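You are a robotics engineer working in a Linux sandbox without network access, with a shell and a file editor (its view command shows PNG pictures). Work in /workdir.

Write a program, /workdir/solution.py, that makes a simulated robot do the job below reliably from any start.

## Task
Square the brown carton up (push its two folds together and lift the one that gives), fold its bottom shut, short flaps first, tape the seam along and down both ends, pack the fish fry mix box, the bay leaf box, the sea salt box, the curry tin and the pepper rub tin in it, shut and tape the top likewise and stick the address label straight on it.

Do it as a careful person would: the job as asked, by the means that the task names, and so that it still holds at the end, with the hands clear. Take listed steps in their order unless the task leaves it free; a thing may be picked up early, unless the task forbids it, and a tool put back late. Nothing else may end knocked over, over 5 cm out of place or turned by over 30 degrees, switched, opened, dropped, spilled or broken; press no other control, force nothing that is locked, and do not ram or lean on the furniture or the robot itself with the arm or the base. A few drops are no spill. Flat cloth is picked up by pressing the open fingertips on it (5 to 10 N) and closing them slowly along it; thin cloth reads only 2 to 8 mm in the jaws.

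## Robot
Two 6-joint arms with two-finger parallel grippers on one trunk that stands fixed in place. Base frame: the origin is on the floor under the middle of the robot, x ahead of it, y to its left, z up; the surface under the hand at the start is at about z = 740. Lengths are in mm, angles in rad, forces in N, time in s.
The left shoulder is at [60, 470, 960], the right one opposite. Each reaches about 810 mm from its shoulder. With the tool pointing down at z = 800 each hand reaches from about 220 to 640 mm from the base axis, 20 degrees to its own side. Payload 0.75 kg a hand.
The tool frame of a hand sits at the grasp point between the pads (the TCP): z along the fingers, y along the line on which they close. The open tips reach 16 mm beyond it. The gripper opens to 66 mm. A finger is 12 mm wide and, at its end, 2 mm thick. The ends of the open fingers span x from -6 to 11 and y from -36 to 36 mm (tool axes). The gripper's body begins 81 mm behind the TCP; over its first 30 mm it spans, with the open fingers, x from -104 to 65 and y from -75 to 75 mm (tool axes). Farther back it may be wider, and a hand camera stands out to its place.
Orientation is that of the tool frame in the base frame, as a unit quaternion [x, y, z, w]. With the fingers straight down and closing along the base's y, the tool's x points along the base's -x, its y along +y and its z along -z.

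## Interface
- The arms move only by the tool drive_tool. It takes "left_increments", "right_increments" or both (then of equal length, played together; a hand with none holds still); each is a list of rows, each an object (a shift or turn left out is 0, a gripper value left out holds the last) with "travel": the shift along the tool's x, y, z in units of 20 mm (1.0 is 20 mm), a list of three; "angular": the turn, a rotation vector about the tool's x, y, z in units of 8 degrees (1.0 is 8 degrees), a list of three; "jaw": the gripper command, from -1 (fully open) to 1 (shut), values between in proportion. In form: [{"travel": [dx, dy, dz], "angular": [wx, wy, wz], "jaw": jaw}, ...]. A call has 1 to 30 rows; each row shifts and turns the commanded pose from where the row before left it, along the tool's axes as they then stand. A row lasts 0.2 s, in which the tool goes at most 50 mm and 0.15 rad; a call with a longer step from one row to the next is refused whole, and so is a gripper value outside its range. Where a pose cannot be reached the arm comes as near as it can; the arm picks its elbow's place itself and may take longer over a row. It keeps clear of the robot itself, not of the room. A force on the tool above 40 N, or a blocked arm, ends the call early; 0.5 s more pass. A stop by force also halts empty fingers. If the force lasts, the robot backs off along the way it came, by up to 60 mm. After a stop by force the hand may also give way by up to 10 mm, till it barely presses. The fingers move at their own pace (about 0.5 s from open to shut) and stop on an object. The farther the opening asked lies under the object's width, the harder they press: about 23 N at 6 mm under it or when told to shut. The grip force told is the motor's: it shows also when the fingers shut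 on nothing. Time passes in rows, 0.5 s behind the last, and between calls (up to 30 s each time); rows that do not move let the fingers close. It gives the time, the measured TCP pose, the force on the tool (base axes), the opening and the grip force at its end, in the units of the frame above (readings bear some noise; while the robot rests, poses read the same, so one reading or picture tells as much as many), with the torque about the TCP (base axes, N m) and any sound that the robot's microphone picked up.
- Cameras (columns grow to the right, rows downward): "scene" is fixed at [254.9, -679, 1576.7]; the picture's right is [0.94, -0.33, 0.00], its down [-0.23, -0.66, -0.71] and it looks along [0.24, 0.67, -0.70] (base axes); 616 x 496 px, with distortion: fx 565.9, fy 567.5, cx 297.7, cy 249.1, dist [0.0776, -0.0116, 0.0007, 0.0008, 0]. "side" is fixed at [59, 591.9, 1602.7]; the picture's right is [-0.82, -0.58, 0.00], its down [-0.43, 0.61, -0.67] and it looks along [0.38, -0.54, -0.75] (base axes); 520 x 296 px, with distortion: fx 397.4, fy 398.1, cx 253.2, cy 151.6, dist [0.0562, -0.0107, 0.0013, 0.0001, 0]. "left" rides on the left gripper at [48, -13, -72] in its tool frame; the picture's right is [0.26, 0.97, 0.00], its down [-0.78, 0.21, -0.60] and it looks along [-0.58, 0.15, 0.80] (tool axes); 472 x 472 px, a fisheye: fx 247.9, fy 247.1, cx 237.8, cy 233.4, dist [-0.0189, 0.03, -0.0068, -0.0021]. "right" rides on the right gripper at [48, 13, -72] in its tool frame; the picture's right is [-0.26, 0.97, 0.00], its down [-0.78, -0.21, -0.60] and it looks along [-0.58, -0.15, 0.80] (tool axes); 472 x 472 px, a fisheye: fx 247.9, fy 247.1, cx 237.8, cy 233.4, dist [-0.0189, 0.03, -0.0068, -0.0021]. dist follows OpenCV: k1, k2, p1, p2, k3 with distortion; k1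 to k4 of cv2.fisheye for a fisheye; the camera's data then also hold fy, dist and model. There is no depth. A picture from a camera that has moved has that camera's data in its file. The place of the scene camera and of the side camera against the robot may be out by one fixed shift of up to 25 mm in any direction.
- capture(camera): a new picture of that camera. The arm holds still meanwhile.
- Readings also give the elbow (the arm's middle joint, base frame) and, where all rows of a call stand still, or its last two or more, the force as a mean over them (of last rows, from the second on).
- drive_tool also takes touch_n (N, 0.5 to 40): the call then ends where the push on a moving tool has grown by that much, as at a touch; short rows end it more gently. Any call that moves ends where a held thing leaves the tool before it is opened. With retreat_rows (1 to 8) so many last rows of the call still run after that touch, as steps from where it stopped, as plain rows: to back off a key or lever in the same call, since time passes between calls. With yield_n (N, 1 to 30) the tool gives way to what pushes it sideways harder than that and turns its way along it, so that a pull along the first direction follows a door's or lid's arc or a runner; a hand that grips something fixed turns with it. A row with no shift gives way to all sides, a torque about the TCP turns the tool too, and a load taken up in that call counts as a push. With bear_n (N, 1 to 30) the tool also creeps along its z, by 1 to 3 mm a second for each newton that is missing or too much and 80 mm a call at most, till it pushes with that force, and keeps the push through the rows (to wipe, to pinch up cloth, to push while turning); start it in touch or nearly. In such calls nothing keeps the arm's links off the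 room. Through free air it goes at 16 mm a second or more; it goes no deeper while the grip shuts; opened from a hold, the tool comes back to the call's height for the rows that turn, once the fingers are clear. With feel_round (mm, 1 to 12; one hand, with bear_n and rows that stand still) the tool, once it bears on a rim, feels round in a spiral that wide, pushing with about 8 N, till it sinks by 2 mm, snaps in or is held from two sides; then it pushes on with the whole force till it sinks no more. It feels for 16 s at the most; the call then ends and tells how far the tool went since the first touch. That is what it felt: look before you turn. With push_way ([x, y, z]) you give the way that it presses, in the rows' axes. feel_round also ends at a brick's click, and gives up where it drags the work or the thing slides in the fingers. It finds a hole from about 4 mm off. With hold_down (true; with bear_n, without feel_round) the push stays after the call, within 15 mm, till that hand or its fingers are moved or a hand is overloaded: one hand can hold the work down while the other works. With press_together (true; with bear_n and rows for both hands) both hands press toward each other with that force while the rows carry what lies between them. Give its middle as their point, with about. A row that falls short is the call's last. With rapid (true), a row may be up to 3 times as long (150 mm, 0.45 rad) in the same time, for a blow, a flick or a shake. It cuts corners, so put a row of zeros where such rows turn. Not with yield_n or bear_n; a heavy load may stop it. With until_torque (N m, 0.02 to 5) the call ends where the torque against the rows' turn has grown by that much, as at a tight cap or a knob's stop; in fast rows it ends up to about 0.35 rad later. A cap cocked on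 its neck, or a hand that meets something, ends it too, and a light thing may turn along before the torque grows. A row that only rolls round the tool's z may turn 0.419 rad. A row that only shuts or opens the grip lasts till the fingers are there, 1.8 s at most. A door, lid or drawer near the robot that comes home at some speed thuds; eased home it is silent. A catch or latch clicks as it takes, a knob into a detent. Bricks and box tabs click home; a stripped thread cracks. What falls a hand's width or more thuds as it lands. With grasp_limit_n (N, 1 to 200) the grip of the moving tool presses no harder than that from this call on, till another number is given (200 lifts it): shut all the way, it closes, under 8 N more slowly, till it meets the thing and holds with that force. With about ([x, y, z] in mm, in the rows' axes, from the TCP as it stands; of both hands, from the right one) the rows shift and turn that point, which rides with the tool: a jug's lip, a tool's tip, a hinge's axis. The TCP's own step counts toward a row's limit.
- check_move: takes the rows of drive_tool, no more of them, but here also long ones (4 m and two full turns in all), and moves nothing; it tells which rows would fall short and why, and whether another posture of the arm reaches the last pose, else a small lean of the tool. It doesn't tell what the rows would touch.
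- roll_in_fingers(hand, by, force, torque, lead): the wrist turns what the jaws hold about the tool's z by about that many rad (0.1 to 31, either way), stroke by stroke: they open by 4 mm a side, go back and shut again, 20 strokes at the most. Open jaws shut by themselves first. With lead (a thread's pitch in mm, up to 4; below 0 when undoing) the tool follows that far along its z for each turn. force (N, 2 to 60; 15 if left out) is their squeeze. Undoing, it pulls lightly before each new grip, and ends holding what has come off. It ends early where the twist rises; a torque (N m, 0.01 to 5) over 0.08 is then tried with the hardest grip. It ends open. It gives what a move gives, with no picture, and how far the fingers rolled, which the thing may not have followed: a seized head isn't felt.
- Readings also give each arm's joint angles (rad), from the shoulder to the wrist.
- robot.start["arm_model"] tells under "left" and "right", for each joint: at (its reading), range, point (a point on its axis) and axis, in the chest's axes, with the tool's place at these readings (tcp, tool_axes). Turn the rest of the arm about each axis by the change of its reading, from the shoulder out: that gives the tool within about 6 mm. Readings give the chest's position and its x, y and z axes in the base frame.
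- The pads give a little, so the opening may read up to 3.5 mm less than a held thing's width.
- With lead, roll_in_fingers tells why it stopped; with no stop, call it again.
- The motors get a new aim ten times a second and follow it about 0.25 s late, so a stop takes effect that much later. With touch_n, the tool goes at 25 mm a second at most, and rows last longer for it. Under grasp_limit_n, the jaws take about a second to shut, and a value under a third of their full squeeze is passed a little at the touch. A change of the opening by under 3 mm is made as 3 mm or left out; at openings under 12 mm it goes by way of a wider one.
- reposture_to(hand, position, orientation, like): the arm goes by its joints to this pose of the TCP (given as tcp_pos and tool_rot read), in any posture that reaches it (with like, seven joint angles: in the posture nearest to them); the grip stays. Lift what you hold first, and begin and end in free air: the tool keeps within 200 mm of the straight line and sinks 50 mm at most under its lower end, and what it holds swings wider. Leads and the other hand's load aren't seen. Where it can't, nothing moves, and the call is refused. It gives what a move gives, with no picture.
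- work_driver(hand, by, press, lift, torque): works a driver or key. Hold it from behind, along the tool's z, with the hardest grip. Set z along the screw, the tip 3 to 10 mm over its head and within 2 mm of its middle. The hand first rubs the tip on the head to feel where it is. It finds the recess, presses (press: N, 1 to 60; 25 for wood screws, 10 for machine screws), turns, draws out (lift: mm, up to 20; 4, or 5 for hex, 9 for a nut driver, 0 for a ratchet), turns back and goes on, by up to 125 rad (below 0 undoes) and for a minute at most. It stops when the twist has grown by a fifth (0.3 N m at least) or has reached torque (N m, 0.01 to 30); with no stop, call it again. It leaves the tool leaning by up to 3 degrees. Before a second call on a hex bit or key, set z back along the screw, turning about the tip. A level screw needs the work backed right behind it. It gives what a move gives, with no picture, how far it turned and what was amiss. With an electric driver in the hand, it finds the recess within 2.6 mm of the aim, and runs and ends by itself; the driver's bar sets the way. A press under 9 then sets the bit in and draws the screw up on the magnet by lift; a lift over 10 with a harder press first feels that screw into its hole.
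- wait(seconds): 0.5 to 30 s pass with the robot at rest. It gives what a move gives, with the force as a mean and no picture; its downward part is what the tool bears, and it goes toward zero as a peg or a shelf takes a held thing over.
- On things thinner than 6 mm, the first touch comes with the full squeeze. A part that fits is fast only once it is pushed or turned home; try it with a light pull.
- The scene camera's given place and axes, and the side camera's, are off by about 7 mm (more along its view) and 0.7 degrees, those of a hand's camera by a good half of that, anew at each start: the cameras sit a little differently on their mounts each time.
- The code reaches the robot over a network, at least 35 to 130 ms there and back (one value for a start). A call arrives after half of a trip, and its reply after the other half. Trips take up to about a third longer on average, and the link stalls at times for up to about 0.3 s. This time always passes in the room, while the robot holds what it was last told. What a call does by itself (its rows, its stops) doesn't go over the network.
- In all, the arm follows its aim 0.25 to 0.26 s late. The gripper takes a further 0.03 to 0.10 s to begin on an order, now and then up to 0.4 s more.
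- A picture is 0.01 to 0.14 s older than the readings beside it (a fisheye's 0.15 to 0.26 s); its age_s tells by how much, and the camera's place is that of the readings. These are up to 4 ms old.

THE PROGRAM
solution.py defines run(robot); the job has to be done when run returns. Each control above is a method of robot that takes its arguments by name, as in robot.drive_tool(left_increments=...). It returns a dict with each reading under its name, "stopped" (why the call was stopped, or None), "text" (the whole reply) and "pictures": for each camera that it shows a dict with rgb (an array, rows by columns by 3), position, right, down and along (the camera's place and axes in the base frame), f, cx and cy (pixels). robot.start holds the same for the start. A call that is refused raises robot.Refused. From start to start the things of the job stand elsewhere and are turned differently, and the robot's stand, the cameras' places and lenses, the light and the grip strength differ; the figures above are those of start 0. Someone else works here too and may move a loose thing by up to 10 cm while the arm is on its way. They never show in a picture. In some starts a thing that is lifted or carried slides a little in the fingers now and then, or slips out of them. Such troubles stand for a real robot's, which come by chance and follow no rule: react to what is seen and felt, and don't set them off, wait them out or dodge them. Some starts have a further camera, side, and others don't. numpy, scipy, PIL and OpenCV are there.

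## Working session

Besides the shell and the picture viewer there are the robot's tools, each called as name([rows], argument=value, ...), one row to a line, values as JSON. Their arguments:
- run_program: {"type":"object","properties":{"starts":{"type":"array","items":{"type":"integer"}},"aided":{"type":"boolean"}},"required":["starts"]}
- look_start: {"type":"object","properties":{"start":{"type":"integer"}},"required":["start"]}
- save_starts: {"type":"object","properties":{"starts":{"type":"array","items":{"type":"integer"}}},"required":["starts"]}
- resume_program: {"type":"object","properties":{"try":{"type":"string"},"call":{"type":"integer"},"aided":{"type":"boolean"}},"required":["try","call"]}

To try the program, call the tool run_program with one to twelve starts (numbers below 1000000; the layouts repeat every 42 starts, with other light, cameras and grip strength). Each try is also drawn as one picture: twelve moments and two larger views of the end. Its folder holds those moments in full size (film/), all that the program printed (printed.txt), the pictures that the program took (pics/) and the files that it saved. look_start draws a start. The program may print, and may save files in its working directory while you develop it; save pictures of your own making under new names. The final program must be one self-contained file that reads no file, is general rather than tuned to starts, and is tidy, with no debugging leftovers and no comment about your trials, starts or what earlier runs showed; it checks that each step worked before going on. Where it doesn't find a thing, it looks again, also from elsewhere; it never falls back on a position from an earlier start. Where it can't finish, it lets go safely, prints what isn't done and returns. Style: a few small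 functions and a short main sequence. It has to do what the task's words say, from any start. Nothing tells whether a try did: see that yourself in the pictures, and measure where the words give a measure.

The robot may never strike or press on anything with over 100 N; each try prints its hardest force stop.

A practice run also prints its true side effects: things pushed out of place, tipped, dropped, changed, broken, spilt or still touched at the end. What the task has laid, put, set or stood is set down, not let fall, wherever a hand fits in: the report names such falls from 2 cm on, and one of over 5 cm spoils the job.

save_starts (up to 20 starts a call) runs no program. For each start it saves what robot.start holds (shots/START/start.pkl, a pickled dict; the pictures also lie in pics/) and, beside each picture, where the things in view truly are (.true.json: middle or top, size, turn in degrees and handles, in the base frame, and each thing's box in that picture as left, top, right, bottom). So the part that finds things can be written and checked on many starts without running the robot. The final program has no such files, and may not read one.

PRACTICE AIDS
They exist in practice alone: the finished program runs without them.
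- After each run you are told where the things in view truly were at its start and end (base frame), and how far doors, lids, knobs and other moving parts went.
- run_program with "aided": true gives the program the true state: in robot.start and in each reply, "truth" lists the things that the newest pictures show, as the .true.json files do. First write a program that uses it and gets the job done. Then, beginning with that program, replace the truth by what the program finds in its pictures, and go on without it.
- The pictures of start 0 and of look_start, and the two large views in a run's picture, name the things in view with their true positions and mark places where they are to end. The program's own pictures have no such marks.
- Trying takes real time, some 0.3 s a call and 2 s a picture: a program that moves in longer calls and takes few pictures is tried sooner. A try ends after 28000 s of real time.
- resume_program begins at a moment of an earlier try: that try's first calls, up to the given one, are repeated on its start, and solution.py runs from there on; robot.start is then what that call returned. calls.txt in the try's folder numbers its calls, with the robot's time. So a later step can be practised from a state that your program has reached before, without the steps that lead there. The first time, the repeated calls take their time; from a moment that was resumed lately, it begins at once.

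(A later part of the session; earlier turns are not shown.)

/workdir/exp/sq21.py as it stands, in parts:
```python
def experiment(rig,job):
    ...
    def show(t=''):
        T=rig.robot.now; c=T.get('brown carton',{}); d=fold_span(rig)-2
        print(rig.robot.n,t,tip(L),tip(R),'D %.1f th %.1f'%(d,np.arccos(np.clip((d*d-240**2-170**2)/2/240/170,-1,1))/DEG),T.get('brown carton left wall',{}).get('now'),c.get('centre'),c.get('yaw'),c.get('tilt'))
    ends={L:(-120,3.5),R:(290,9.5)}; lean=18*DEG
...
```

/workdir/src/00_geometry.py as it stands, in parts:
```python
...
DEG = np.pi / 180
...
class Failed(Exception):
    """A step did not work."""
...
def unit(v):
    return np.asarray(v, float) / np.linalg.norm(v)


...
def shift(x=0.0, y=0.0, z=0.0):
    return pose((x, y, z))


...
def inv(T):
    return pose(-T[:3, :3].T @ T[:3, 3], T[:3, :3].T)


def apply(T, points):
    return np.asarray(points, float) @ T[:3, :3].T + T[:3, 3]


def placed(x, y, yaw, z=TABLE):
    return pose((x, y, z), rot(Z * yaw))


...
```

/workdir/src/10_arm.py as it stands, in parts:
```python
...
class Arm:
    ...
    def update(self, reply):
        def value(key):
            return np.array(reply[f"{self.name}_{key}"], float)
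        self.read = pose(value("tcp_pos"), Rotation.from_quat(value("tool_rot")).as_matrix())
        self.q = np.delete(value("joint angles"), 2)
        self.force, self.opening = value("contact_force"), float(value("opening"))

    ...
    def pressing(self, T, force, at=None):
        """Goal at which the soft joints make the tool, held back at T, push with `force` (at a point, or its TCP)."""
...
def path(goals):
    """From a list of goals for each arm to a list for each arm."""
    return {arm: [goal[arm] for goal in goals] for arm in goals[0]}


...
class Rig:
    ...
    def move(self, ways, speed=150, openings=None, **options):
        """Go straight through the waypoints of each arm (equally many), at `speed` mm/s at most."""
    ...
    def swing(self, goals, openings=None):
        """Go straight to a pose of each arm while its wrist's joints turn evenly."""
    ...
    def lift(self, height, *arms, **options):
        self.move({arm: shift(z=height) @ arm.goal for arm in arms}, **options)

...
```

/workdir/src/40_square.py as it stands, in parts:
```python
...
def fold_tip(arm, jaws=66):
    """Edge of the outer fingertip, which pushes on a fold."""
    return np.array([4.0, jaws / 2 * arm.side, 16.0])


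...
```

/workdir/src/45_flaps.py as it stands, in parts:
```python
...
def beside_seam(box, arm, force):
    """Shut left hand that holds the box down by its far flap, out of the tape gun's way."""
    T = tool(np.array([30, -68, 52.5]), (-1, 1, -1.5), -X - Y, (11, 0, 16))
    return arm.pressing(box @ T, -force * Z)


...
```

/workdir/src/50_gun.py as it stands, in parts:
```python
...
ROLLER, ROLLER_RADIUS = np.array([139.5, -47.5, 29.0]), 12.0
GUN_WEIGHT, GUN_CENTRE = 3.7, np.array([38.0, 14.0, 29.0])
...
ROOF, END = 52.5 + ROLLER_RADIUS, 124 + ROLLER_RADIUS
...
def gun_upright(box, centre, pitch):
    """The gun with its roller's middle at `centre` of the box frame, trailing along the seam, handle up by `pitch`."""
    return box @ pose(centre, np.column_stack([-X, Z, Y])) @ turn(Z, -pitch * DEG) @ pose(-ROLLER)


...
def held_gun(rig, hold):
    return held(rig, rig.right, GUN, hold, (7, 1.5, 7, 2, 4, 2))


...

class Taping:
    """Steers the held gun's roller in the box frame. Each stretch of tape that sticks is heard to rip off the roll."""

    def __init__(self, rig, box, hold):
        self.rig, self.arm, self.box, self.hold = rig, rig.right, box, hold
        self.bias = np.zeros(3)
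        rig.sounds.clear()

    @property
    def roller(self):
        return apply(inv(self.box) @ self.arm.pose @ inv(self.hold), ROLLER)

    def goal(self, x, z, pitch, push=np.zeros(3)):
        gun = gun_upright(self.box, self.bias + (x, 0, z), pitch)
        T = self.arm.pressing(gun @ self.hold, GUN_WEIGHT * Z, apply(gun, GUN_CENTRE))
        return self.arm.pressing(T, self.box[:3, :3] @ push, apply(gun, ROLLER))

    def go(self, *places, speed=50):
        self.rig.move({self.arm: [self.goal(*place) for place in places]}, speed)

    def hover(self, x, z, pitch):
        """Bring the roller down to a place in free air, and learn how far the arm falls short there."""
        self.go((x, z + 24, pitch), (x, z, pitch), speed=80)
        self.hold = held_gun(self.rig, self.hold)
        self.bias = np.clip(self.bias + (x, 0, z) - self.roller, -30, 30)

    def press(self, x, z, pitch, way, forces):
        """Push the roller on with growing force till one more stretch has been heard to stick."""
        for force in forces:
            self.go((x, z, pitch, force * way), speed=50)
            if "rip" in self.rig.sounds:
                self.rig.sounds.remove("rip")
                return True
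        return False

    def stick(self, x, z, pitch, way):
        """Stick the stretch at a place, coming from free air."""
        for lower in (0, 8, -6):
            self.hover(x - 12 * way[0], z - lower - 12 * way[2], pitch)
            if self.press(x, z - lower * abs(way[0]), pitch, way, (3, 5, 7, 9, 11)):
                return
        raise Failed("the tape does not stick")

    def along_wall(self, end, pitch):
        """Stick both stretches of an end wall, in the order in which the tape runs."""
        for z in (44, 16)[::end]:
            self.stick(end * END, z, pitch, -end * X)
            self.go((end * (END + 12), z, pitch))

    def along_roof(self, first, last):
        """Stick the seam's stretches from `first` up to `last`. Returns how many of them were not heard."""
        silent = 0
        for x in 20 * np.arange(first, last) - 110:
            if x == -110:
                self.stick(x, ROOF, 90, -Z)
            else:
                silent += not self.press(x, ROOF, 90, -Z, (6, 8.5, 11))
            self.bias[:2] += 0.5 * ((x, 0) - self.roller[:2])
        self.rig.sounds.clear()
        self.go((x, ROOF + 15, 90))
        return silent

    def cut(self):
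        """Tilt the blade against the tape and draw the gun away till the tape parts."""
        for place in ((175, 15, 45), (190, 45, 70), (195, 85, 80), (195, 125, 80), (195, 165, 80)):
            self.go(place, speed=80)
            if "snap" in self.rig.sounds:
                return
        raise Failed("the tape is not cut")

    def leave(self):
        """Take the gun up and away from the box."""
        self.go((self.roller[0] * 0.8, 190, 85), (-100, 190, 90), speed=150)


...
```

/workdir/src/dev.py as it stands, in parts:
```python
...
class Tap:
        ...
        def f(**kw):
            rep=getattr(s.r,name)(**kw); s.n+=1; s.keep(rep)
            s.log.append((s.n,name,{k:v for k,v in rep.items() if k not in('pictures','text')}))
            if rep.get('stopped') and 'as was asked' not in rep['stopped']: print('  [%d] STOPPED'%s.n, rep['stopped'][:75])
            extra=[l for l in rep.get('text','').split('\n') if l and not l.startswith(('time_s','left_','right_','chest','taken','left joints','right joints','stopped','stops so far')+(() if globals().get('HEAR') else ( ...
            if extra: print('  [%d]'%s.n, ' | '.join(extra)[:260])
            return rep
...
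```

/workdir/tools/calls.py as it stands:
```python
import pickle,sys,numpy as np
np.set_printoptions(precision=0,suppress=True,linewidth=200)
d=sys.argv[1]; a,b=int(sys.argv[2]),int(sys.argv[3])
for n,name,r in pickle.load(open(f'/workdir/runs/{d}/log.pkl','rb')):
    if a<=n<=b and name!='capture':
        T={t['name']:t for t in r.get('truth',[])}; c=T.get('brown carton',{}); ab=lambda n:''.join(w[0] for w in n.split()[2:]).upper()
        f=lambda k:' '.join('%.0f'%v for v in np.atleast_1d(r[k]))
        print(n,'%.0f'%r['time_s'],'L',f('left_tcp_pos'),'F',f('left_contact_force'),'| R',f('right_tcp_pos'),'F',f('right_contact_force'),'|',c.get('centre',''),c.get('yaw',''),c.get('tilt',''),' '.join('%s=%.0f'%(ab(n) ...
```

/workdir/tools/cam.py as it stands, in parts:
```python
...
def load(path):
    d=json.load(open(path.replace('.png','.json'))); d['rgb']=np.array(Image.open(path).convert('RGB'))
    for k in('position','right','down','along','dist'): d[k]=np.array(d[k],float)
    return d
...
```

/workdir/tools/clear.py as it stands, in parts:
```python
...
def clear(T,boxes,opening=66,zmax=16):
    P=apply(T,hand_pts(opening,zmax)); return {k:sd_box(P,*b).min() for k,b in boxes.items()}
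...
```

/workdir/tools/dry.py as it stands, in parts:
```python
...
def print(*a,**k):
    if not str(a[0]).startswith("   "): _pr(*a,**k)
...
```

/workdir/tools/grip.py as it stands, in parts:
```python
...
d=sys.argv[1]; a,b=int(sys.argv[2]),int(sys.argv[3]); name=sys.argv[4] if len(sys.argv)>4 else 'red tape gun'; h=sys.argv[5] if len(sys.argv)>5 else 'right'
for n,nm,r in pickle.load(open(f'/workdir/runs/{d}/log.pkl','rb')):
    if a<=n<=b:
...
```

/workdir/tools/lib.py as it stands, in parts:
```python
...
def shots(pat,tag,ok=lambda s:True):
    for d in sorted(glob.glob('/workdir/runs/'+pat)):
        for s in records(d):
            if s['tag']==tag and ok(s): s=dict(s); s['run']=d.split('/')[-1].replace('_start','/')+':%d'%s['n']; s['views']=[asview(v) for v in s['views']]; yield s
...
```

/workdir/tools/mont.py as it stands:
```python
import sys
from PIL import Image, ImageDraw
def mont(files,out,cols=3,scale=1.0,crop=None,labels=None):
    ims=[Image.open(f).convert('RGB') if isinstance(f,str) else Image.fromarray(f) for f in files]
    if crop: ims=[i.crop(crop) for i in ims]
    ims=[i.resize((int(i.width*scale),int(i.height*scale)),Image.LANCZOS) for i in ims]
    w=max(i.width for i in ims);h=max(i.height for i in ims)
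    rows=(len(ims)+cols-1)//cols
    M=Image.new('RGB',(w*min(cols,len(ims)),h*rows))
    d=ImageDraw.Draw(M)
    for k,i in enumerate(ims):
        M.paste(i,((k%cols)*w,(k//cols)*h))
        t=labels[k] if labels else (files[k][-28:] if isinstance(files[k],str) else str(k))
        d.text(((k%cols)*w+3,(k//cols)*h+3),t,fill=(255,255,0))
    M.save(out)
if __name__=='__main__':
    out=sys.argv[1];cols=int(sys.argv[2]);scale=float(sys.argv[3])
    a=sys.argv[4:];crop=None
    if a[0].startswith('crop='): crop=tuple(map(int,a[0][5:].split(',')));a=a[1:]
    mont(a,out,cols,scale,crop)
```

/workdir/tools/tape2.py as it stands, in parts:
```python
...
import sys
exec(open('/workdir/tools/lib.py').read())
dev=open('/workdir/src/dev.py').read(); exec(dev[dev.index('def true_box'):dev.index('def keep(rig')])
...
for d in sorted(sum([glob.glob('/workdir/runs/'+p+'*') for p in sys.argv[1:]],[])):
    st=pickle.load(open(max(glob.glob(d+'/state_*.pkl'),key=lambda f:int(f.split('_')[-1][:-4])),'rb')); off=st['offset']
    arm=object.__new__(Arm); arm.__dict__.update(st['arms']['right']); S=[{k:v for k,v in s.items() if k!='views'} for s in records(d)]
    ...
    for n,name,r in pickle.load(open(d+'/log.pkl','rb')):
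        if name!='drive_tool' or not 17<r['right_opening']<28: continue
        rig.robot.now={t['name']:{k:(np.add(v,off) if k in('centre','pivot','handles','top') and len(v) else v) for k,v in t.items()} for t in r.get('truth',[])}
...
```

```bash
cd /workdir && cat src/35_find.py src/45_flaps.py
```

```text
# ---------------------------------------------------------------- finding things

BOTTOM_UP, TOP_UP, TRAY = TABLE + 135.5, TABLE + 52.5, TABLE + 12
OPEN, CREASED, FOLDED, SHUT = (0, 0, 0, 0), (38, 38, 0, 0), (87, 87, 48, 48), (90, 90, 90, 90)
FLAT = Shape([Face(np.array([0, 0, 10.0]), 205 * X, 134 * Y, CARD)], "the flat carton", 0.5)
GUN = Shape(drum((33, 10, 30), 54, 48, ORANGE) + block((-90, -16.5, 29), (127, 22, 22), RED)
            + [Face(np.array([33, 10, 55.5]), 36.5 * X, 36.5 * Y, RED, True)], "the tape gun", 0.62)


def on_flap(hinge, out, angle, radius):
    """Point on a flap's outer face, and its normal, when it is folded in by `angle`."""
    normal = out * np.cos(angle) + Z * np.sin(angle)
    return hinge + radius * (Z * np.cos(angle) - out * np.sin(angle)) + 2 * normal, normal


def box_shape(box, angles, part=None):
    """Four walls down to the table and their flaps (left, right, near, far), folded in by `angles`."""
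    walls, flaps, foot = [], [], TABLE - box[2, 3]
    for out, angle in zip((X, -X, Y, -Y), angles):
        along, (half, width, hinge) = np.cross(Z, out), (124, 89, 46.5) if out[0] else (89, 124, 50.5)
        middle, normal = on_flap((half - 2) * out + hinge * Z, out, angle * DEG, 42.5)
        walls.append(Face(half * out + (hinge + foot) / 2 * Z, width * along, (hinge - foot) / 2 * Z, CARD))
        flaps.append(Face(middle, (width - 3) * along, 42.5 * np.cross(normal, along), CARD))
    return Shape(walls + flaps, "the box", 0.3, part)


def views_from(rig, goals):
    """Pictures by the open hands from those of the goals that they can reach."""
    goals = {arm: T for arm, T in goals.items() if arm.slack(T) > 0.1}
    if goals:
        rig.swing(goals, {arm: 66 for arm in goals})
        rig.rest()
    return {arm: rig.look(arm) for arm in goals}


def looks(rig, target, arms):
    """Pictures of a place by the given hands, each time from elsewhere."""
    def vantage(arm, back, aside, up):
        poses = [gaze(target + (-back - k, (aside - k) * arm.side, up), target, np.pi, 0.17) for k in (0, 50, 100, 150)]
        return max(poses, key=lambda T: arm.slack(T) > 0.1)

    for offsets in (100, 250, 290), (170, 220, 330), (60, 150, 400):
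        views = views_from(rig, {arm: vantage(arm, *offsets) for arm in arms})
        if views:
            yield list(views.values())


def lying(views, shape, guess, leeway=1.0):
    """The place of a thing on its level, also if it has been moved from the guess, or None."""
    fits = [match(views, shape, guess, (far, far, 0, 0, 0, askew * shape.turned))
            for far, askew in ((12, 6), (20, 55), (55, 18))]
    place, quality = max(fits, key=lambda fit: fit[1] - 0.08 * gap(fit[0], guess)[1])
    return place if quality > leeway * shape.least and gap(place, guess)[0] < 160 else None


def find(rig, shape, guess, arms):
    """Look till a thing is seen where it was expected, or has been seen from two places."""
    earlier = []
    for views in looks(rig, guess[:3, 3], arms):
        place = lying(earlier + views, shape, guess)
        if place is not None and (earlier or near(place, guess, 6, 2.5)):
            return place
        earlier, guess = ([], guess) if place is None else (views, place)
    raise Failed(f"{shape.name} is not found")


def find_box(rig, guess, flaps, arms=None):
    return find(rig, box_shape(guess, flaps), guess, arms or rig.arms)


def check_flaps(rig, guess, flaps, raised, arms):
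    """Find the box, each of whose long flaps must fit clearly better at its angle than at `raised`."""
    def fit(k, angle):
        places = np.array([box @ shift(*offset) for offset in RANDOM.normal(0, 3, (60, 3))])
        return fit_of(views, box_shape(box, (*flaps[:k], angle, *flaps[k + 1:]), [4 + k]), places, 2).max()

    for views in looks(rig, guess[:3, 3], arms):
        box = lying(views, box_shape(guess, flaps), guess)
        if box is not None:
            ratio = max(fit(k, raised) / fit(k, flaps[k]) for k in (2, 3))
            print("   flaps", flaps, round(ratio, 2))
            if ratio < 0.85:
                return box
    raise Failed("the flaps are not down")


def find_flat(rig, guess):
    """Each camera is fitted on its own, so this works before the calibration too."""
    for views in looks(rig, guess[:3, 3], rig.arms):
        places = []
        for view in views:
            sight = sight_flat(view, match([view], FLAT, guess, (70, 70, 0, 0, 0, 18))[0], 26)
            if sight:
                T = view.T @ inv(sight[0])
                places.append([*view.on_level(T[:3, 3], TABLE)[:2], yaw_of(T)])
        if places:
            return placed(*np.mean(places, axis=0))
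    raise Failed("the flat carton is not found")


def check_still(rig, shape, place, arms):
    """Look from where the hands are whether a thing has been moved while they were on their way."""
    views = [rig.look(arm) for arm in arms]
    here, quality = match(views, shape, place, (4, 4, 0, 0, 0, 2))
    seen, better = match(views, shape, place, (50, 50, 0, 0, 0, 12))
    print("   still", shape.name, round(quality, 2), round(better, 2), round(gap(seen, place)[0]))
    if better > max(1.3 * quality, shape.least) and not near(seen, place, 18, 8):
        raise Failed(f"{shape.name} has been moved")


def reach_box(rig, box, flaps, goals, openings):
    """Take the hands through goals that end close to the box."""
    rig.swing(goals[0], openings)
    rig.move(path(goals))
    check_still(rig, box_shape(box, flaps), box, goals[0])


def close_in(rig, arm, shape, guess, far, close, opening=66, within=25):
    """Look at a thing from `far` and again from `close` (tool poses in its frame), as it may have been moved."""
    def seen_near(guess, distance, degrees):
        place = lying([rig.look(arm)], shape, guess, 0.8)
        if place is None or not near(place, guess, distance, degrees):
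            raise Failed(f"{shape.name} is not where it was seen")
        return place

    rig.swing({arm: guess @ far}, {arm: 66})
    rig.rest()
    place = seen_near(guess, within, 25)
    rig.move({arm: place @ close}, openings={arm: opening})
    rig.settle({arm: place @ close}, 2)
    return seen_near(place, 14, 9)


def held(rig, arm, shape, hold, spread):
    """The tool's pose in the frame of the thing that it holds, which may have slid from `hold`."""
    place, quality = match([rig.look(arm)], shape, arm.pose @ inv(hold), spread, hold[:3, 3])
    return inv(place) @ arm.pose if quality > 0.55 * shape.least else hold


# ---------------------------------------------------------------- flaps
# Box frame: origin in the middle between the walls, x along the seam toward the left hand, z up.

def heading(azimuth):
    return np.array([np.cos(azimuth), np.sin(azimuth), 0.0])


def fingertips(p, outward, elevation, normal):
    """Hand, camera up, that comes from `outward` at an elevation and touches a face of that normal at p."""
    T = tool(p, -outward * np.cos(elevation) - Z * np.sin(elevation), np.cross(Z, outward))
    return T @ shift(-np.clip(4 - 40 * (T[:3, 0] @ normal), -3, 11), 0, -16)


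def on_short_flap(box, arm, angle):
    out = arm.side * X
    p, normal = on_flap(122 * out + 46.5 * Z, out, angle * DEG, 58)
    return box @ fingertips(p, out, np.interp(angle, [0, 137], [46, 72]) * DEG, normal)


def on_near_flap(box, arm, angle, force):
    p, normal = on_flap(87 * Y + 50.5 * Z, Y, angle * DEG, 55)
    return arm.pressing(box @ fingertips(p, unit(Y - X), 50 * DEG, normal), -force * box[:3, :3] @ normal)


def on_far_flap(box, arm, angle, force):
    """Open hand whose one fingertip pushes the far flap; when that is shut, the other rests on the near flap."""
    p, normal = on_flap(-87 * Y + 50.5 * Z, -Y, angle * DEG, np.interp(angle, [45, 90], [66, 54]))
    return arm.pressing(box @ tool(p + 80 * X, -X - 1.3 * Z, -Y, (11, 33, 16)), -force * box[:3, :3] @ normal)


def beside_seam(box, arm, force):
    """Shut left hand that holds the box down by its far flap, out of the tape gun's way."""
    T = tool(np.array([30, -68, 52.5]), (-1, 1, -1.5), -X - Y, (11, 0, 16))
    return arm.pressing(box @ T, -force * Z)


def astride(box, arm, opening, x, y, z, roll, down=0.0, slope=24):
    """Open hand at its end of the box: one fingertip at (x, y, z) on the short flap, the other outside a long flap."""
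    out = arm.side * X
    T = tool(np.array([arm.side * x, -arm.side * y, z]), -out - Z * np.tan(slope * DEG), np.cross(Z, out))
    return arm.pressing(box @ T @ turn(Z, roll * DEG) @ shift(-4, -1 - opening / 2, -16), -down * Z)


def prefold(rig, box):
    """Fold the short flaps in once, which breaks their creases and forces the walls square."""
    way = [{arm: shift(z=z) @ on_short_flap(box, arm, -33) for arm in rig.arms} for z in (50, 0)]
    reach_box(rig, box, OPEN, way, {arm: 30 for arm in rig.arms})
    angles = (0, 15, 30, 45, 60, 75, 90, 60, 30, 0)
    rig.move({arm: [on_short_flap(box, arm, angle) for angle in angles] for arm in rig.arms}, 90)
    rig.lift(60, *rig.arms)


def fold_flaps(rig, box):
    """Hold the short flaps down with one finger of each hand while the other finger rolls a long flap over them."""
    def go(arms, opening, *places):
        rig.move({arm: [astride(box, arm, opening, *place) for place in places] for arm in arms}, 80,
                 {arm: opening for arm in arms})

    way = [{arm: astride(box, arm, 66, x, 42, z, 10) for arm in rig.arms} for x, z in ((170, 150), (150, 110))]
    reach_box(rig, box, CREASED, way, {arm: 66 for arm in rig.arms})
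    go(rig.arms, 66, (120, 42, 102, 10), (100, 40, 96, 10, 2), (86, 40, 80, 10, 5), (80, 38, 62, 15, 7), (80, 38, 50, 20, 9))
    for arm in rig.right, rig.left:
        go([arm], 66, (82, 35, 50, 45, 10), (84, 33, 50, 75, 11))
        go([arm], 46, (84, 31, 50, 80, 11), (86, 31, 49, 102, 12), (88, 33, 53, 102, 6), (112, 33, 54, 96, 4, 32),
           (126, 28, 54, 88, 3, 46))
        go([arm], 60, (142, 18, 54, 80, 3, 55), (156, 16, 52, 78, 3, 55), (156, 12, 36, 78, 6, 55), (154, 10, 18, 78, 10, 55))
    go(rig.arms, 60, (156, 14, 45, 78, 0, 55), (180, 26, 100, 78, 0, 45), (190, 42, 160, 84, 0, 35))


def shut_long_flaps(rig, box):
    """Shut the long flaps and leave the left hand holding both down."""
    left, right = rig.arms
    way = [{right: shift(z=z) @ on_near_flap(box, right, 15, 0), left: shift(z=z) @ on_far_flap(box, left, 0, 0)} for z in (75, 0)]
    reach_box(rig, box, FOLDED, way, {right: 0, left: 66})
    rig.move({right: [on_near_flap(box, right, *step) for step in ((30, 0), (50, 2), (70, 5), (90, 10))]}, 80)
    steps = ((25, 1), (45, 6), (60, 6), (75, 7), (90, 10))
    rig.move({left: [on_far_flap(box, left, *step) for step in steps]}, 80)
    rig.lift(100, right)
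```

```bash
cd /workdir && cat tools/ed.py && python3 - <<'E'
import sys; sys.path.insert(0,'tools')
from ed import *
import re
p='src/50_gun.py'; s=open(p).read()
a=s.index('class Taping:'); 
new='''class Taping:
    """Steers the held gun's roller along the seam. Each stretch of tape that sticks is heard to rip off the roll.
    The lane leans a little toward the far flap, as the gun and the box both yield the other way."""

    def __init__(self, rig, box, hold):
        self.rig, self.arm, self.hold = rig, rig.right, hold
        self.lane, self.bias, self.unheard = box @ placed(0, -6, -2.3 * DEG, 0), np.zeros(3), 0
        rig.sounds.clear()

    @property
    def roller(self):
        return apply(inv(self.lane) @ self.arm.pose @ inv(self.hold), ROLLER)

    def goal(self, x, z, pitch, push=np.zeros(3)):
        gun = gun_upright(self.lane, self.bias + (x, 0, z), pitch)
        T = self.arm.pressing(gun @ self.hold, GUN_WEIGHT * Z, apply(gun, GUN_CENTRE))
        return self.arm.pressing(T, self.lane[:3, :3] @ push, apply(gun, ROLLER))

    def go(self, *places, speed=80):
        self.rig.move({self.arm: [self.goal(*place) for place in places]}, speed)

    def hover(self, x, z, pitch):
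        """Bring the roller down to a place in free air, and learn how far the arm falls short there."""
        self.go((x, z + 24, pitch), (x, z, pitch))
        self.hold = held_gun(self.rig, self.hold)
        self.bias = np.clip(self.bias + (x, 0, z) - self.roller, -30, 30)

    def press(self, x, z, pitch, way, forces):
        """Push the roller on with growing force. Returns whether one more stretch has been heard to stick."""
        before = self.rig.sounds.count("rip")
        for force in forces:
            self.go((x, z, pitch, force * way), speed=30)
            if self.rig.sounds.count("rip") > before:
                return True
        return False

    def feel_for(self, x, z, pitch, way, offsets):
        """Come from free air and press at a place, then beside and below it, till the stretch there sticks."""
        lane = self.lane
        for aside, lower in offsets:
            self.lane = lane @ shift(y=aside)
            self.hover(x - 12 * way[0], z - lower - 12 * way[2], pitch)
            if self.press(x, z - lower, pitch, way, (3, 5, 7, 9)):
                return True
        self.lane = lane
        return False

    def along_wall(self, end, pitch):
        """Stick both stretches of an end wall, in the order in which the tape runs."""
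        for z in (44, 16)[::end]:
            if not self.feel_for(end * END, z, pitch, -end * X, ((0, 0), (-10, 0), (0, 8), (10, 0), (0, -6))):
                raise Failed("the tape does not stick")
            self.go((end * (END + 12), z, pitch), speed=50)

    def along_roof(self, first, last):
        """Stick the seam's stretches from `first` up to `last`."""
        for x in 20 * np.arange(first, last) - 110:
            rolled_on = x > -110 and self.press(x, ROOF, 90, -Z, (6, 8.5, 11))
            self.unheard += not (rolled_on or self.feel_for(x, ROOF, 90, -Z, ((0, 0), (-10, 0), (10, 0))))
            self.bias[:2] += 0.5 * ((x, 0) - self.roller[:2])
        self.go((x, ROOF + 15, 90), speed=50)

    def cut(self):
        """Tilt the blade against the tape and draw the gun away till the tape parts."""
        self.rig.sounds.clear()
        for place in ((175, 15, 45), (190, 45, 70), (195, 85, 80), (195, 125, 80), (195, 165, 80)):
            self.go(place)
            if "snap" in self.rig.sounds:
                return
        raise Failed("the tape is not cut")

    def leave(self):
        """Take the gun up and away from the box."""
        self.go((self.roller[0] * 0.8, 190, 85), (-100, 190, 90), speed=150)


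def tape_seam(rig, box, taping):
    """Run the tape up one end wall, along the seam and down the other, while the left hand holds the box."""
    left = rig.left
    rig.swing({rig.right: taping.goal(-175, 90, 110)})
    taping.along_wall(-1, 110)
    taping.go((-146, 78, 100))
    taping.along_roof(0, 5)
    rig.lift(60, left, speed=60)
    rig.swing({left: shift(z=60) @ beside_seam(box, left, 0)}, {left: 0})
    rig.move({left: [shift(z=20) @ beside_seam(box, left, 0), beside_seam(box, left, 9)]}, 80)
    taping.along_roof(5, 12)
    taping.go((135, 82, 60), (150, 65, 35))
    taping.along_wall(1, 35)
    torn = "snap" in rig.sounds
    print("   silent", taping.unheard, torn, rig.sounds.count("rip"), np.round((inv(box) @ taping.lane)[1, 3]))
    taping.cut()
    if torn or taping.unheard > 1:
        raise Failed("the tape is not stuck all along the seam")
'''
open(p,'w').write(s[:a]+new)
E
grep -n "s.box\|\.box" src/dev.py | head -5; grep -n "Taping\|taping" tools/dry.py | head; python3 tools/calls.py 102_start105 76 114 | cut -c1-200; grep -n "table\|Trouble\|STOPPED" runs/102_start105/out.txt | cut -c1-160
```

```text
def sub(f,a,b,n=1):
    f='/workdir/src/'+f if '/' not in f else f
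    s=open(f).read(); assert s.count(a)>=1,(f,a); open(f,'w').write(s.replace(a,b) if n==0 else s.replace(a,b,n))
def cut(f,a,b,new=''):
    """replace from the start of a up to (not including) b; b None = to the end"""
    f='/workdir/src/'+f if '/' not in f else f
    s=open(f).read(); i=s.index(a); j=len(s) if b is None else s.index(b,i+1); open(f,'w').write(s[:i]+new+s[j:])
151:        n=s.rig.sounds.count('rip'); _go(s,*p,**k); rig=s.rig; Ht=true_hold(rig,s.hold); G=inv(s.box)@s.arm.pose@inv(Ht); q=p[-1]; c=rig.robot.now.get('brown carton',{})
78 120 L 389 -24 881 F -8 11 -2 | R 296 -387 884 F -3 -1 1 | [371.0, -119.0, 742.0] -105.0 0 LW=2 
79 122 L 389 -26 802 F 1 -2 2 | R 298 -382 801 F 1 -0 2 | [371.0, -119.0, 742.0] -105.0 0 LW=2 
80 122 L 390 -25 797 F 0 -2 3 | R 295 -384 797 F 0 -2 2 | [371.0, -119.0, 742.0] -105.0 0 LW=2 
83 127 L 387 -18 761 F -11 15 30 | R 290 -381 762 F -6 -6 27 | [371.0, -119.0, 742.0] -105.0 0 LW=2 
84 129 L 391 -24 765 F -4 7 1 | R 293 -374 769 F 1 -2 -5 | [371.0, -119.0, 742.0] -105.0 0 LW=2 
85 130 L 389 -26 765 F -4 6 3 | R 293 -375 769 F -2 0 -5 | [371.0, -119.0, 742.0] -105.0 0 LW=2 
86 131 L 390 -29 766 F 4 -4 1 | R 295 -375 771 F -1 1 -6 | [371.0, -119.0, 742.0] -105.0 0 LW=2 
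87 131 L 388 -26 764 F 1 0 1 | R 295 -376 771 F -1 -1 -4 | [371.0, -119.0, 742.0] -105.0 0 LW=2 
88 132 L 388 -27 764 F 2 -2 2 | R 295 -376 771 F -0 -1 -5 | [371.0, -119.0, 742.0] -105.0 0 LW=2 
89 134 L 389 -32 764 F -6 30 3 | R 296 -372 772 F -9 -18 2 | [374.0, -122.0, 742.0] -105.0 0 LW=2 
90 136 L 392 -33 765 F 12 4 2 | R 295 -372 791 F -5 -16 -7 | [376.0, -124.0, 742.0] -106.0 0 LW=9 
91 137 L 388 -26 773 F 12 1 -3 | R 294 -372 815 F 3 -10 -9 | [376.0, -121.0, 755.0] -105.0 7 BBF=6 FBF=5 LBF=-5 LW=6 RBF=-5 
92 140 L 388 -21 864 F 0 0 -5 | R 294 -381 878 F -0 0 -5 | [374.0, -118.0, 742.0] -105.0 0 LW=2 
94 141 L 388 -21 865 F 0 -1 -5 | R 294 -382 878 F -0 1 -6 | [374.0, -118.0, 742.0] -105.0 0 LW=2 
95 142 L 388 -22 866 F 3 -3 -3 | R 294 -381 879 F 1 2 -5 | [374.0, -118.0, 742.0] -105.0 0 LW=2 
96 145 L 388 -22 868 F 3 -5 -3 | R 300 -400 1070 F -1 -0 -5 | [374.0, -118.0, 742.0] -105.0 0 LW=2 
97 148 L 279 -33 983 F 4 -10 1 | R 278 -383 990 F 5 1 3 | [374.0, -118.0, 742.0] -105.0 0 LW=2 
98 149 L 279 -33 982 F 5 -11 0 | R 277 -383 990 F 5 1 2 | [374.0, -118.0, 742.0] -105.0 0 LW=2 
101 153 L 279 -32 983 F 3 -10 0 | R 352 -713 981 F -5 7 -2 | [374.0, -118.0, 742.0] -105.0 0 LW=2 
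102 154 L 279 -32 983 F 3 -9 -0 | R 352 -714 981 F -4 6 -1 | [374.0, -118.0, 742.0] -105.0 0 LW=2 
104 157 L 280 -32 983 F 4 -9 -0 | R 282 -382 992 F 5 -0 2 | [374.0, -118.0, 742.0] -105.0 0 LW=2 
105 158 L 280 -31 983 F 3 -8 -0 | R 282 -382 992 F 6 -2 1 | [374.0, -118.0, 742.0] -105.0 0 LW=2 
108 162 L 392 -21 880 F -8 11 0 | R 299 -385 884 F -4 -2 2 | [374.0, -118.0, 742.0] -105.0 0 LW=2 
109 164 L 392 -25 802 F 0 -2 2 | R 301 -380 801 F 2 -0 5 | [374.0, -118.0, 742.0] -105.0 0 LW=2 
110 164 L 392 -23 797 F -0 -1 2 | R 298 -380 797 F 1 0 4 | [374.0, -118.0, 742.0] -105.0 0 LW=2 
113 169 L 388 -17 761 F -2 2 4 | R 294 -379 763 F -1 0 2 | [374.0, -118.0, 742.0] -105.0 0 LW=2 
12:   table [-0.2 -0.1] [np.float64(30.5), np.float64(27.2)]
13:Trouble in squaring the carton up: the carton has not opened
17:  [113] STOPPED stopped in row 14 (left hand): the force on the tool passed its limit at 40
18:Trouble in squaring the carton up: stopped in row 14 (left hand): the force on the tool passed its limit at 40 N (the readings are from after the stop); the 
19:113 ! in square_up>crack_open>feel_table C [373.4, -120.5, 742.0] -105.0 0 LW=2
22:   table [-0.  -0.4] [np.float64(30.0), np.float64(29.8)]
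23:Trouble in squaring the carton up: the carton has not opened
27:   table [-0.3 -0.4] [np.float64(28.6), np.float64(27.1)]
28:Trouble in squaring the carton up: the carton has not opened
32:   table [-0.1 -0.2] [np.float64(27.9), np.float64(31.9)]
33:Trouble in squaring the carton up: the carton has not opened
```

```bash
cd /workdir && sed -i 's/G=inv(s.box)@s.arm.pose/G=inv(s.lane)@s.arm.pose/' src/dev.py && cat > tools/crack.py <<'E'
# one line per crack_open attempt
import sys
exec(open('/workdir/tools/lib.py').read())
for d in sorted(sum([glob.glob('/workdir/runs/'+p+'*') for p in sys.argv[1:]],[])):
    try: st=pickle.load(open(max(glob.glob(d+'/state_*.pkl'),key=lambda f:int(f.split('_')[-1][:-4])),'rb')); log=pickle.load(open(d+'/log.pkl','rb'))
    except Exception: continue
    arms=[]
    for n in('left','right'):
        a=object.__new__(Arm); a.__dict__.update(st['arms'][n]); arms.append(a)
    rows=[]
    for n,name,r in log:
        if name!='drive_tool' or n>330: continue
        T={t['name']:t for t in r.get('truth',[])}; c=T.get('brown carton'); lw=T.get('brown carton left wall',{}).get('now')
        if not c or lw is None: continue
        for a in arms: a.update(r)
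        tips=[apply(a.pose,fold_tip(a)) for a in arms]; u=unit(tips[1]-tips[0])
        rows.append(dict(n=n,z=[t[2]-740 for t in tips],span=np.linalg.norm(tips[0]-tips[1]),F=[-a.force@u*a.side for a in arms],Fz=[a.force[2] for a in arms],lw=lw,c=c,op=r['left_opening'],mid=(tips[0]+tips[1])/2))
    for i,r in enumerate(rows[:-2]):
        if r['op']>60 and r['span']<414 and max(r['z'])<16 and r['lw']<12 and rows[i+1]['z'][1]>20:
            c=r['c']; F=placed(*(np.array(c['centre'][:2])+st['offset'][:2]),c['yaw']*DEG)@shift(85)
            print('%-7s%4d yaw%4.0f (%3.0f %4.0f) b%3.0f'%(d[14:].replace('_start','/'),r['n'],c['yaw'],*c['centre'][:2],apply(inv(F),r['mid'])[1]),*['| z%4.1f %4.1f s%.0f F%3.0f%3.0f lw%2.0f t%d'%(*q['z'],q['span'],*q['F'],q['lw'],q['c']['tilt']) for q in rows[i:i+3]])
E
python3 tools/crack.py 098 099 100 101 102
```

```text
098/122  86 yaw -90 (346    5) b -8 | z 4.1 10.2 s411 F 22 22 lw 2 t0 | z 2.4 27.4 s410 F 11 18 lw 8 t0 | z 7.8 53.1 s405 F  4  6 lw18 t1
098/145  85 yaw -67 (345  149) b -8 | z 5.7 11.1 s408 F 21 19 lw 2 t0 | z 4.7 20.6 s407 F  8 16 lw 5 t0 | z14.6 49.4 s404 F  4  8 lw18 t2
098/152 151 yaw-118 (487   22) b -6 | z 3.8 15.2 s408 F 13 19 lw 2 t0 | z 5.9 27.6 s407 F 11 14 lw 7 t1 | z15.8 55.1 s403 F  9  2 lw19 t3
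098/74   88 yaw -90 (395  -47) b -8 | z 6.4 10.6 s409 F 24 20 lw 2 t0 | z 4.0 25.9 s409 F 10 18 lw 7 t0 | z 7.0 52.7 s404 F  1  8 lw17 t1
101/112 126 yaw -99 (484   40) b -9 | z 3.6  8.6 s409 F 23 22 lw 2 t0 | z 2.5 23.0 s409 F 13 17 lw 7 t0 | z 3.5 50.3 s406 F  8  6 lw16 t0
101/122  87 yaw -90 (346    6) b -9 | z 2.4 10.0 s410 F 27 21 lw 2 t0 | z 2.4 27.8 s410 F 14 20 lw 8 t0 | z 5.6 54.5 s405 F  5  6 lw18 t1
101/152 106 yaw-119 (479    4) b -8 | z 0.9 14.0 s408 F 14 19 lw 2 t0 | z 2.4 26.9 s408 F 12 12 lw 7 t0 | z 8.3 54.4 s404 F 11  3 lw18 t2
101/155  86 yaw -92 (410  -16) b -7 | z 1.6 10.9 s411 F 28 24 lw 2 t0 | z 1.7 26.6 s411 F 14 20 lw 7 t0 | z 2.5 53.0 s406 F  6  9 lw17 t0
101/45   83 yaw -78 (300  -47) b -9 | z 3.0 11.0 s410 F 33 20 lw 2 t0 | z 2.0 30.0 s409 F 11 19 lw 9 t0 | z 8.1 52.7 s409 F  1 11 lw 9 t3
101/45  114 yaw -79 (302  -45) b -9 | z 2.4 11.1 s410 F 28 21 lw 2 t0 | z 2.0 29.5 s408 F 10 21 lw 8 t0 | z 8.1 53.1 s408 F  2 11 lw10 t3
101/96   81 yaw -66 (295   99) b -9 | z 6.5 11.7 s410 F 24 21 lw 2 t0 | z 6.2 25.9 s409 F 13 19 lw 7 t0 | z13.0 53.4 s408 F  3  8 lw13 t3
102/105  89 yaw-105 (374 -122) b-10 | z 4.7 10.7 s409 F 28 20 lw 2 t0 | z 4.6 30.1 s409 F  7 16 lw 9 t0 | z 9.9 52.7 s410 F  4  8 lw 6 t7
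102/105 141 yaw-105 (375 -121) b -8 | z 7.9  9.9 s410 F 23 18 lw 3 t1 | z 4.9 29.2 s409 F  6 16 lw 8 t0 | z10.6 52.2 s409 F  4  8 lw 6 t7
102/105 171 yaw-105 (375 -121) b -7 | z 7.1 10.3 s409 F 25 16 lw 2 t1 | z 4.8 29.4 s408 F  5 16 lw 8 t0 | z11.1 51.9 s410 F  4  7 lw 6 t7
102/105 201 yaw-105 (375 -122) b -9 | z 8.9  9.9 s409 F 18 17 lw 3 t1 | z 4.9 28.7 s409 F  5 16 lw 8 t0 | z11.3 51.3 s409 F  4  8 lw 6 t7
102/112  93 yaw -99 (482   40) b -6 | z 3.6 11.6 s408 F 23 24 lw 3 t0 | z 3.8 23.8 s408 F 13 16 lw 7 t0 | z 4.0 51.7 s404 F  8  4 lw16 t0
102/47  148 yaw -88 (480    9) b -9 | z 3.0 10.8 s410 F 26 21 lw 2 t0 | z 1.0 24.1 s409 F  9 18 lw 6 t0 | z 7.1 51.1 s405 F  3  6 lw17 t1
102/49   92 yaw-105 (433   47) b -9 | z 4.7 12.7 s408 F 23 22 lw 2 t0 | z 6.3 29.1 s407 F 16 19 lw 8 t0 | z 7.9 58.2 s403 F  7  2 lw19 t1
102/50  163 yaw-100 (476  -35) b-19 | z14.4 13.4 s338 F  9  3 lw 2 t0 | z10.0 29.5 s333 F-10  1 lw 2 t0 | z15.6 54.8 s349 F -8 -4 lw 2 t0
102/50  194 yaw-100 (477  -35) b -8 | z 3.8 10.4 s409 F 23 17 lw 2 t0 | z 2.1 24.1 s408 F  8 15 lw 6 t0 | z 3.7 51.2 s405 F  4  6 lw16 t0
102/60  134 yaw -91 (449  -45) b-10 | z 6.7 10.7 s408 F 31 23 lw 2 t0 | z 4.7 24.9 s407 F 10 19 lw 7 t0 | z 5.0 51.9 s404 F  4  8 lw16 t0
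102/66   89 yaw -91 (449  -96) b -8 | z 3.1 10.4 s409 F 34 20 lw 2 t0 | z 1.6 24.6 s409 F  7 18 lw 6 t0 | z 1.8 48.3 s406 F  0 11 lw15 t0
102/77  160 yaw -98 (464  -94) b -9 | z 6.6  9.6 s408 F 24 16 lw 2 t1 | z 3.5 25.0 s407 F  2 13 lw 7 t0 | z 3.4 51.8 s404 F  1  6 lw16 t0
```

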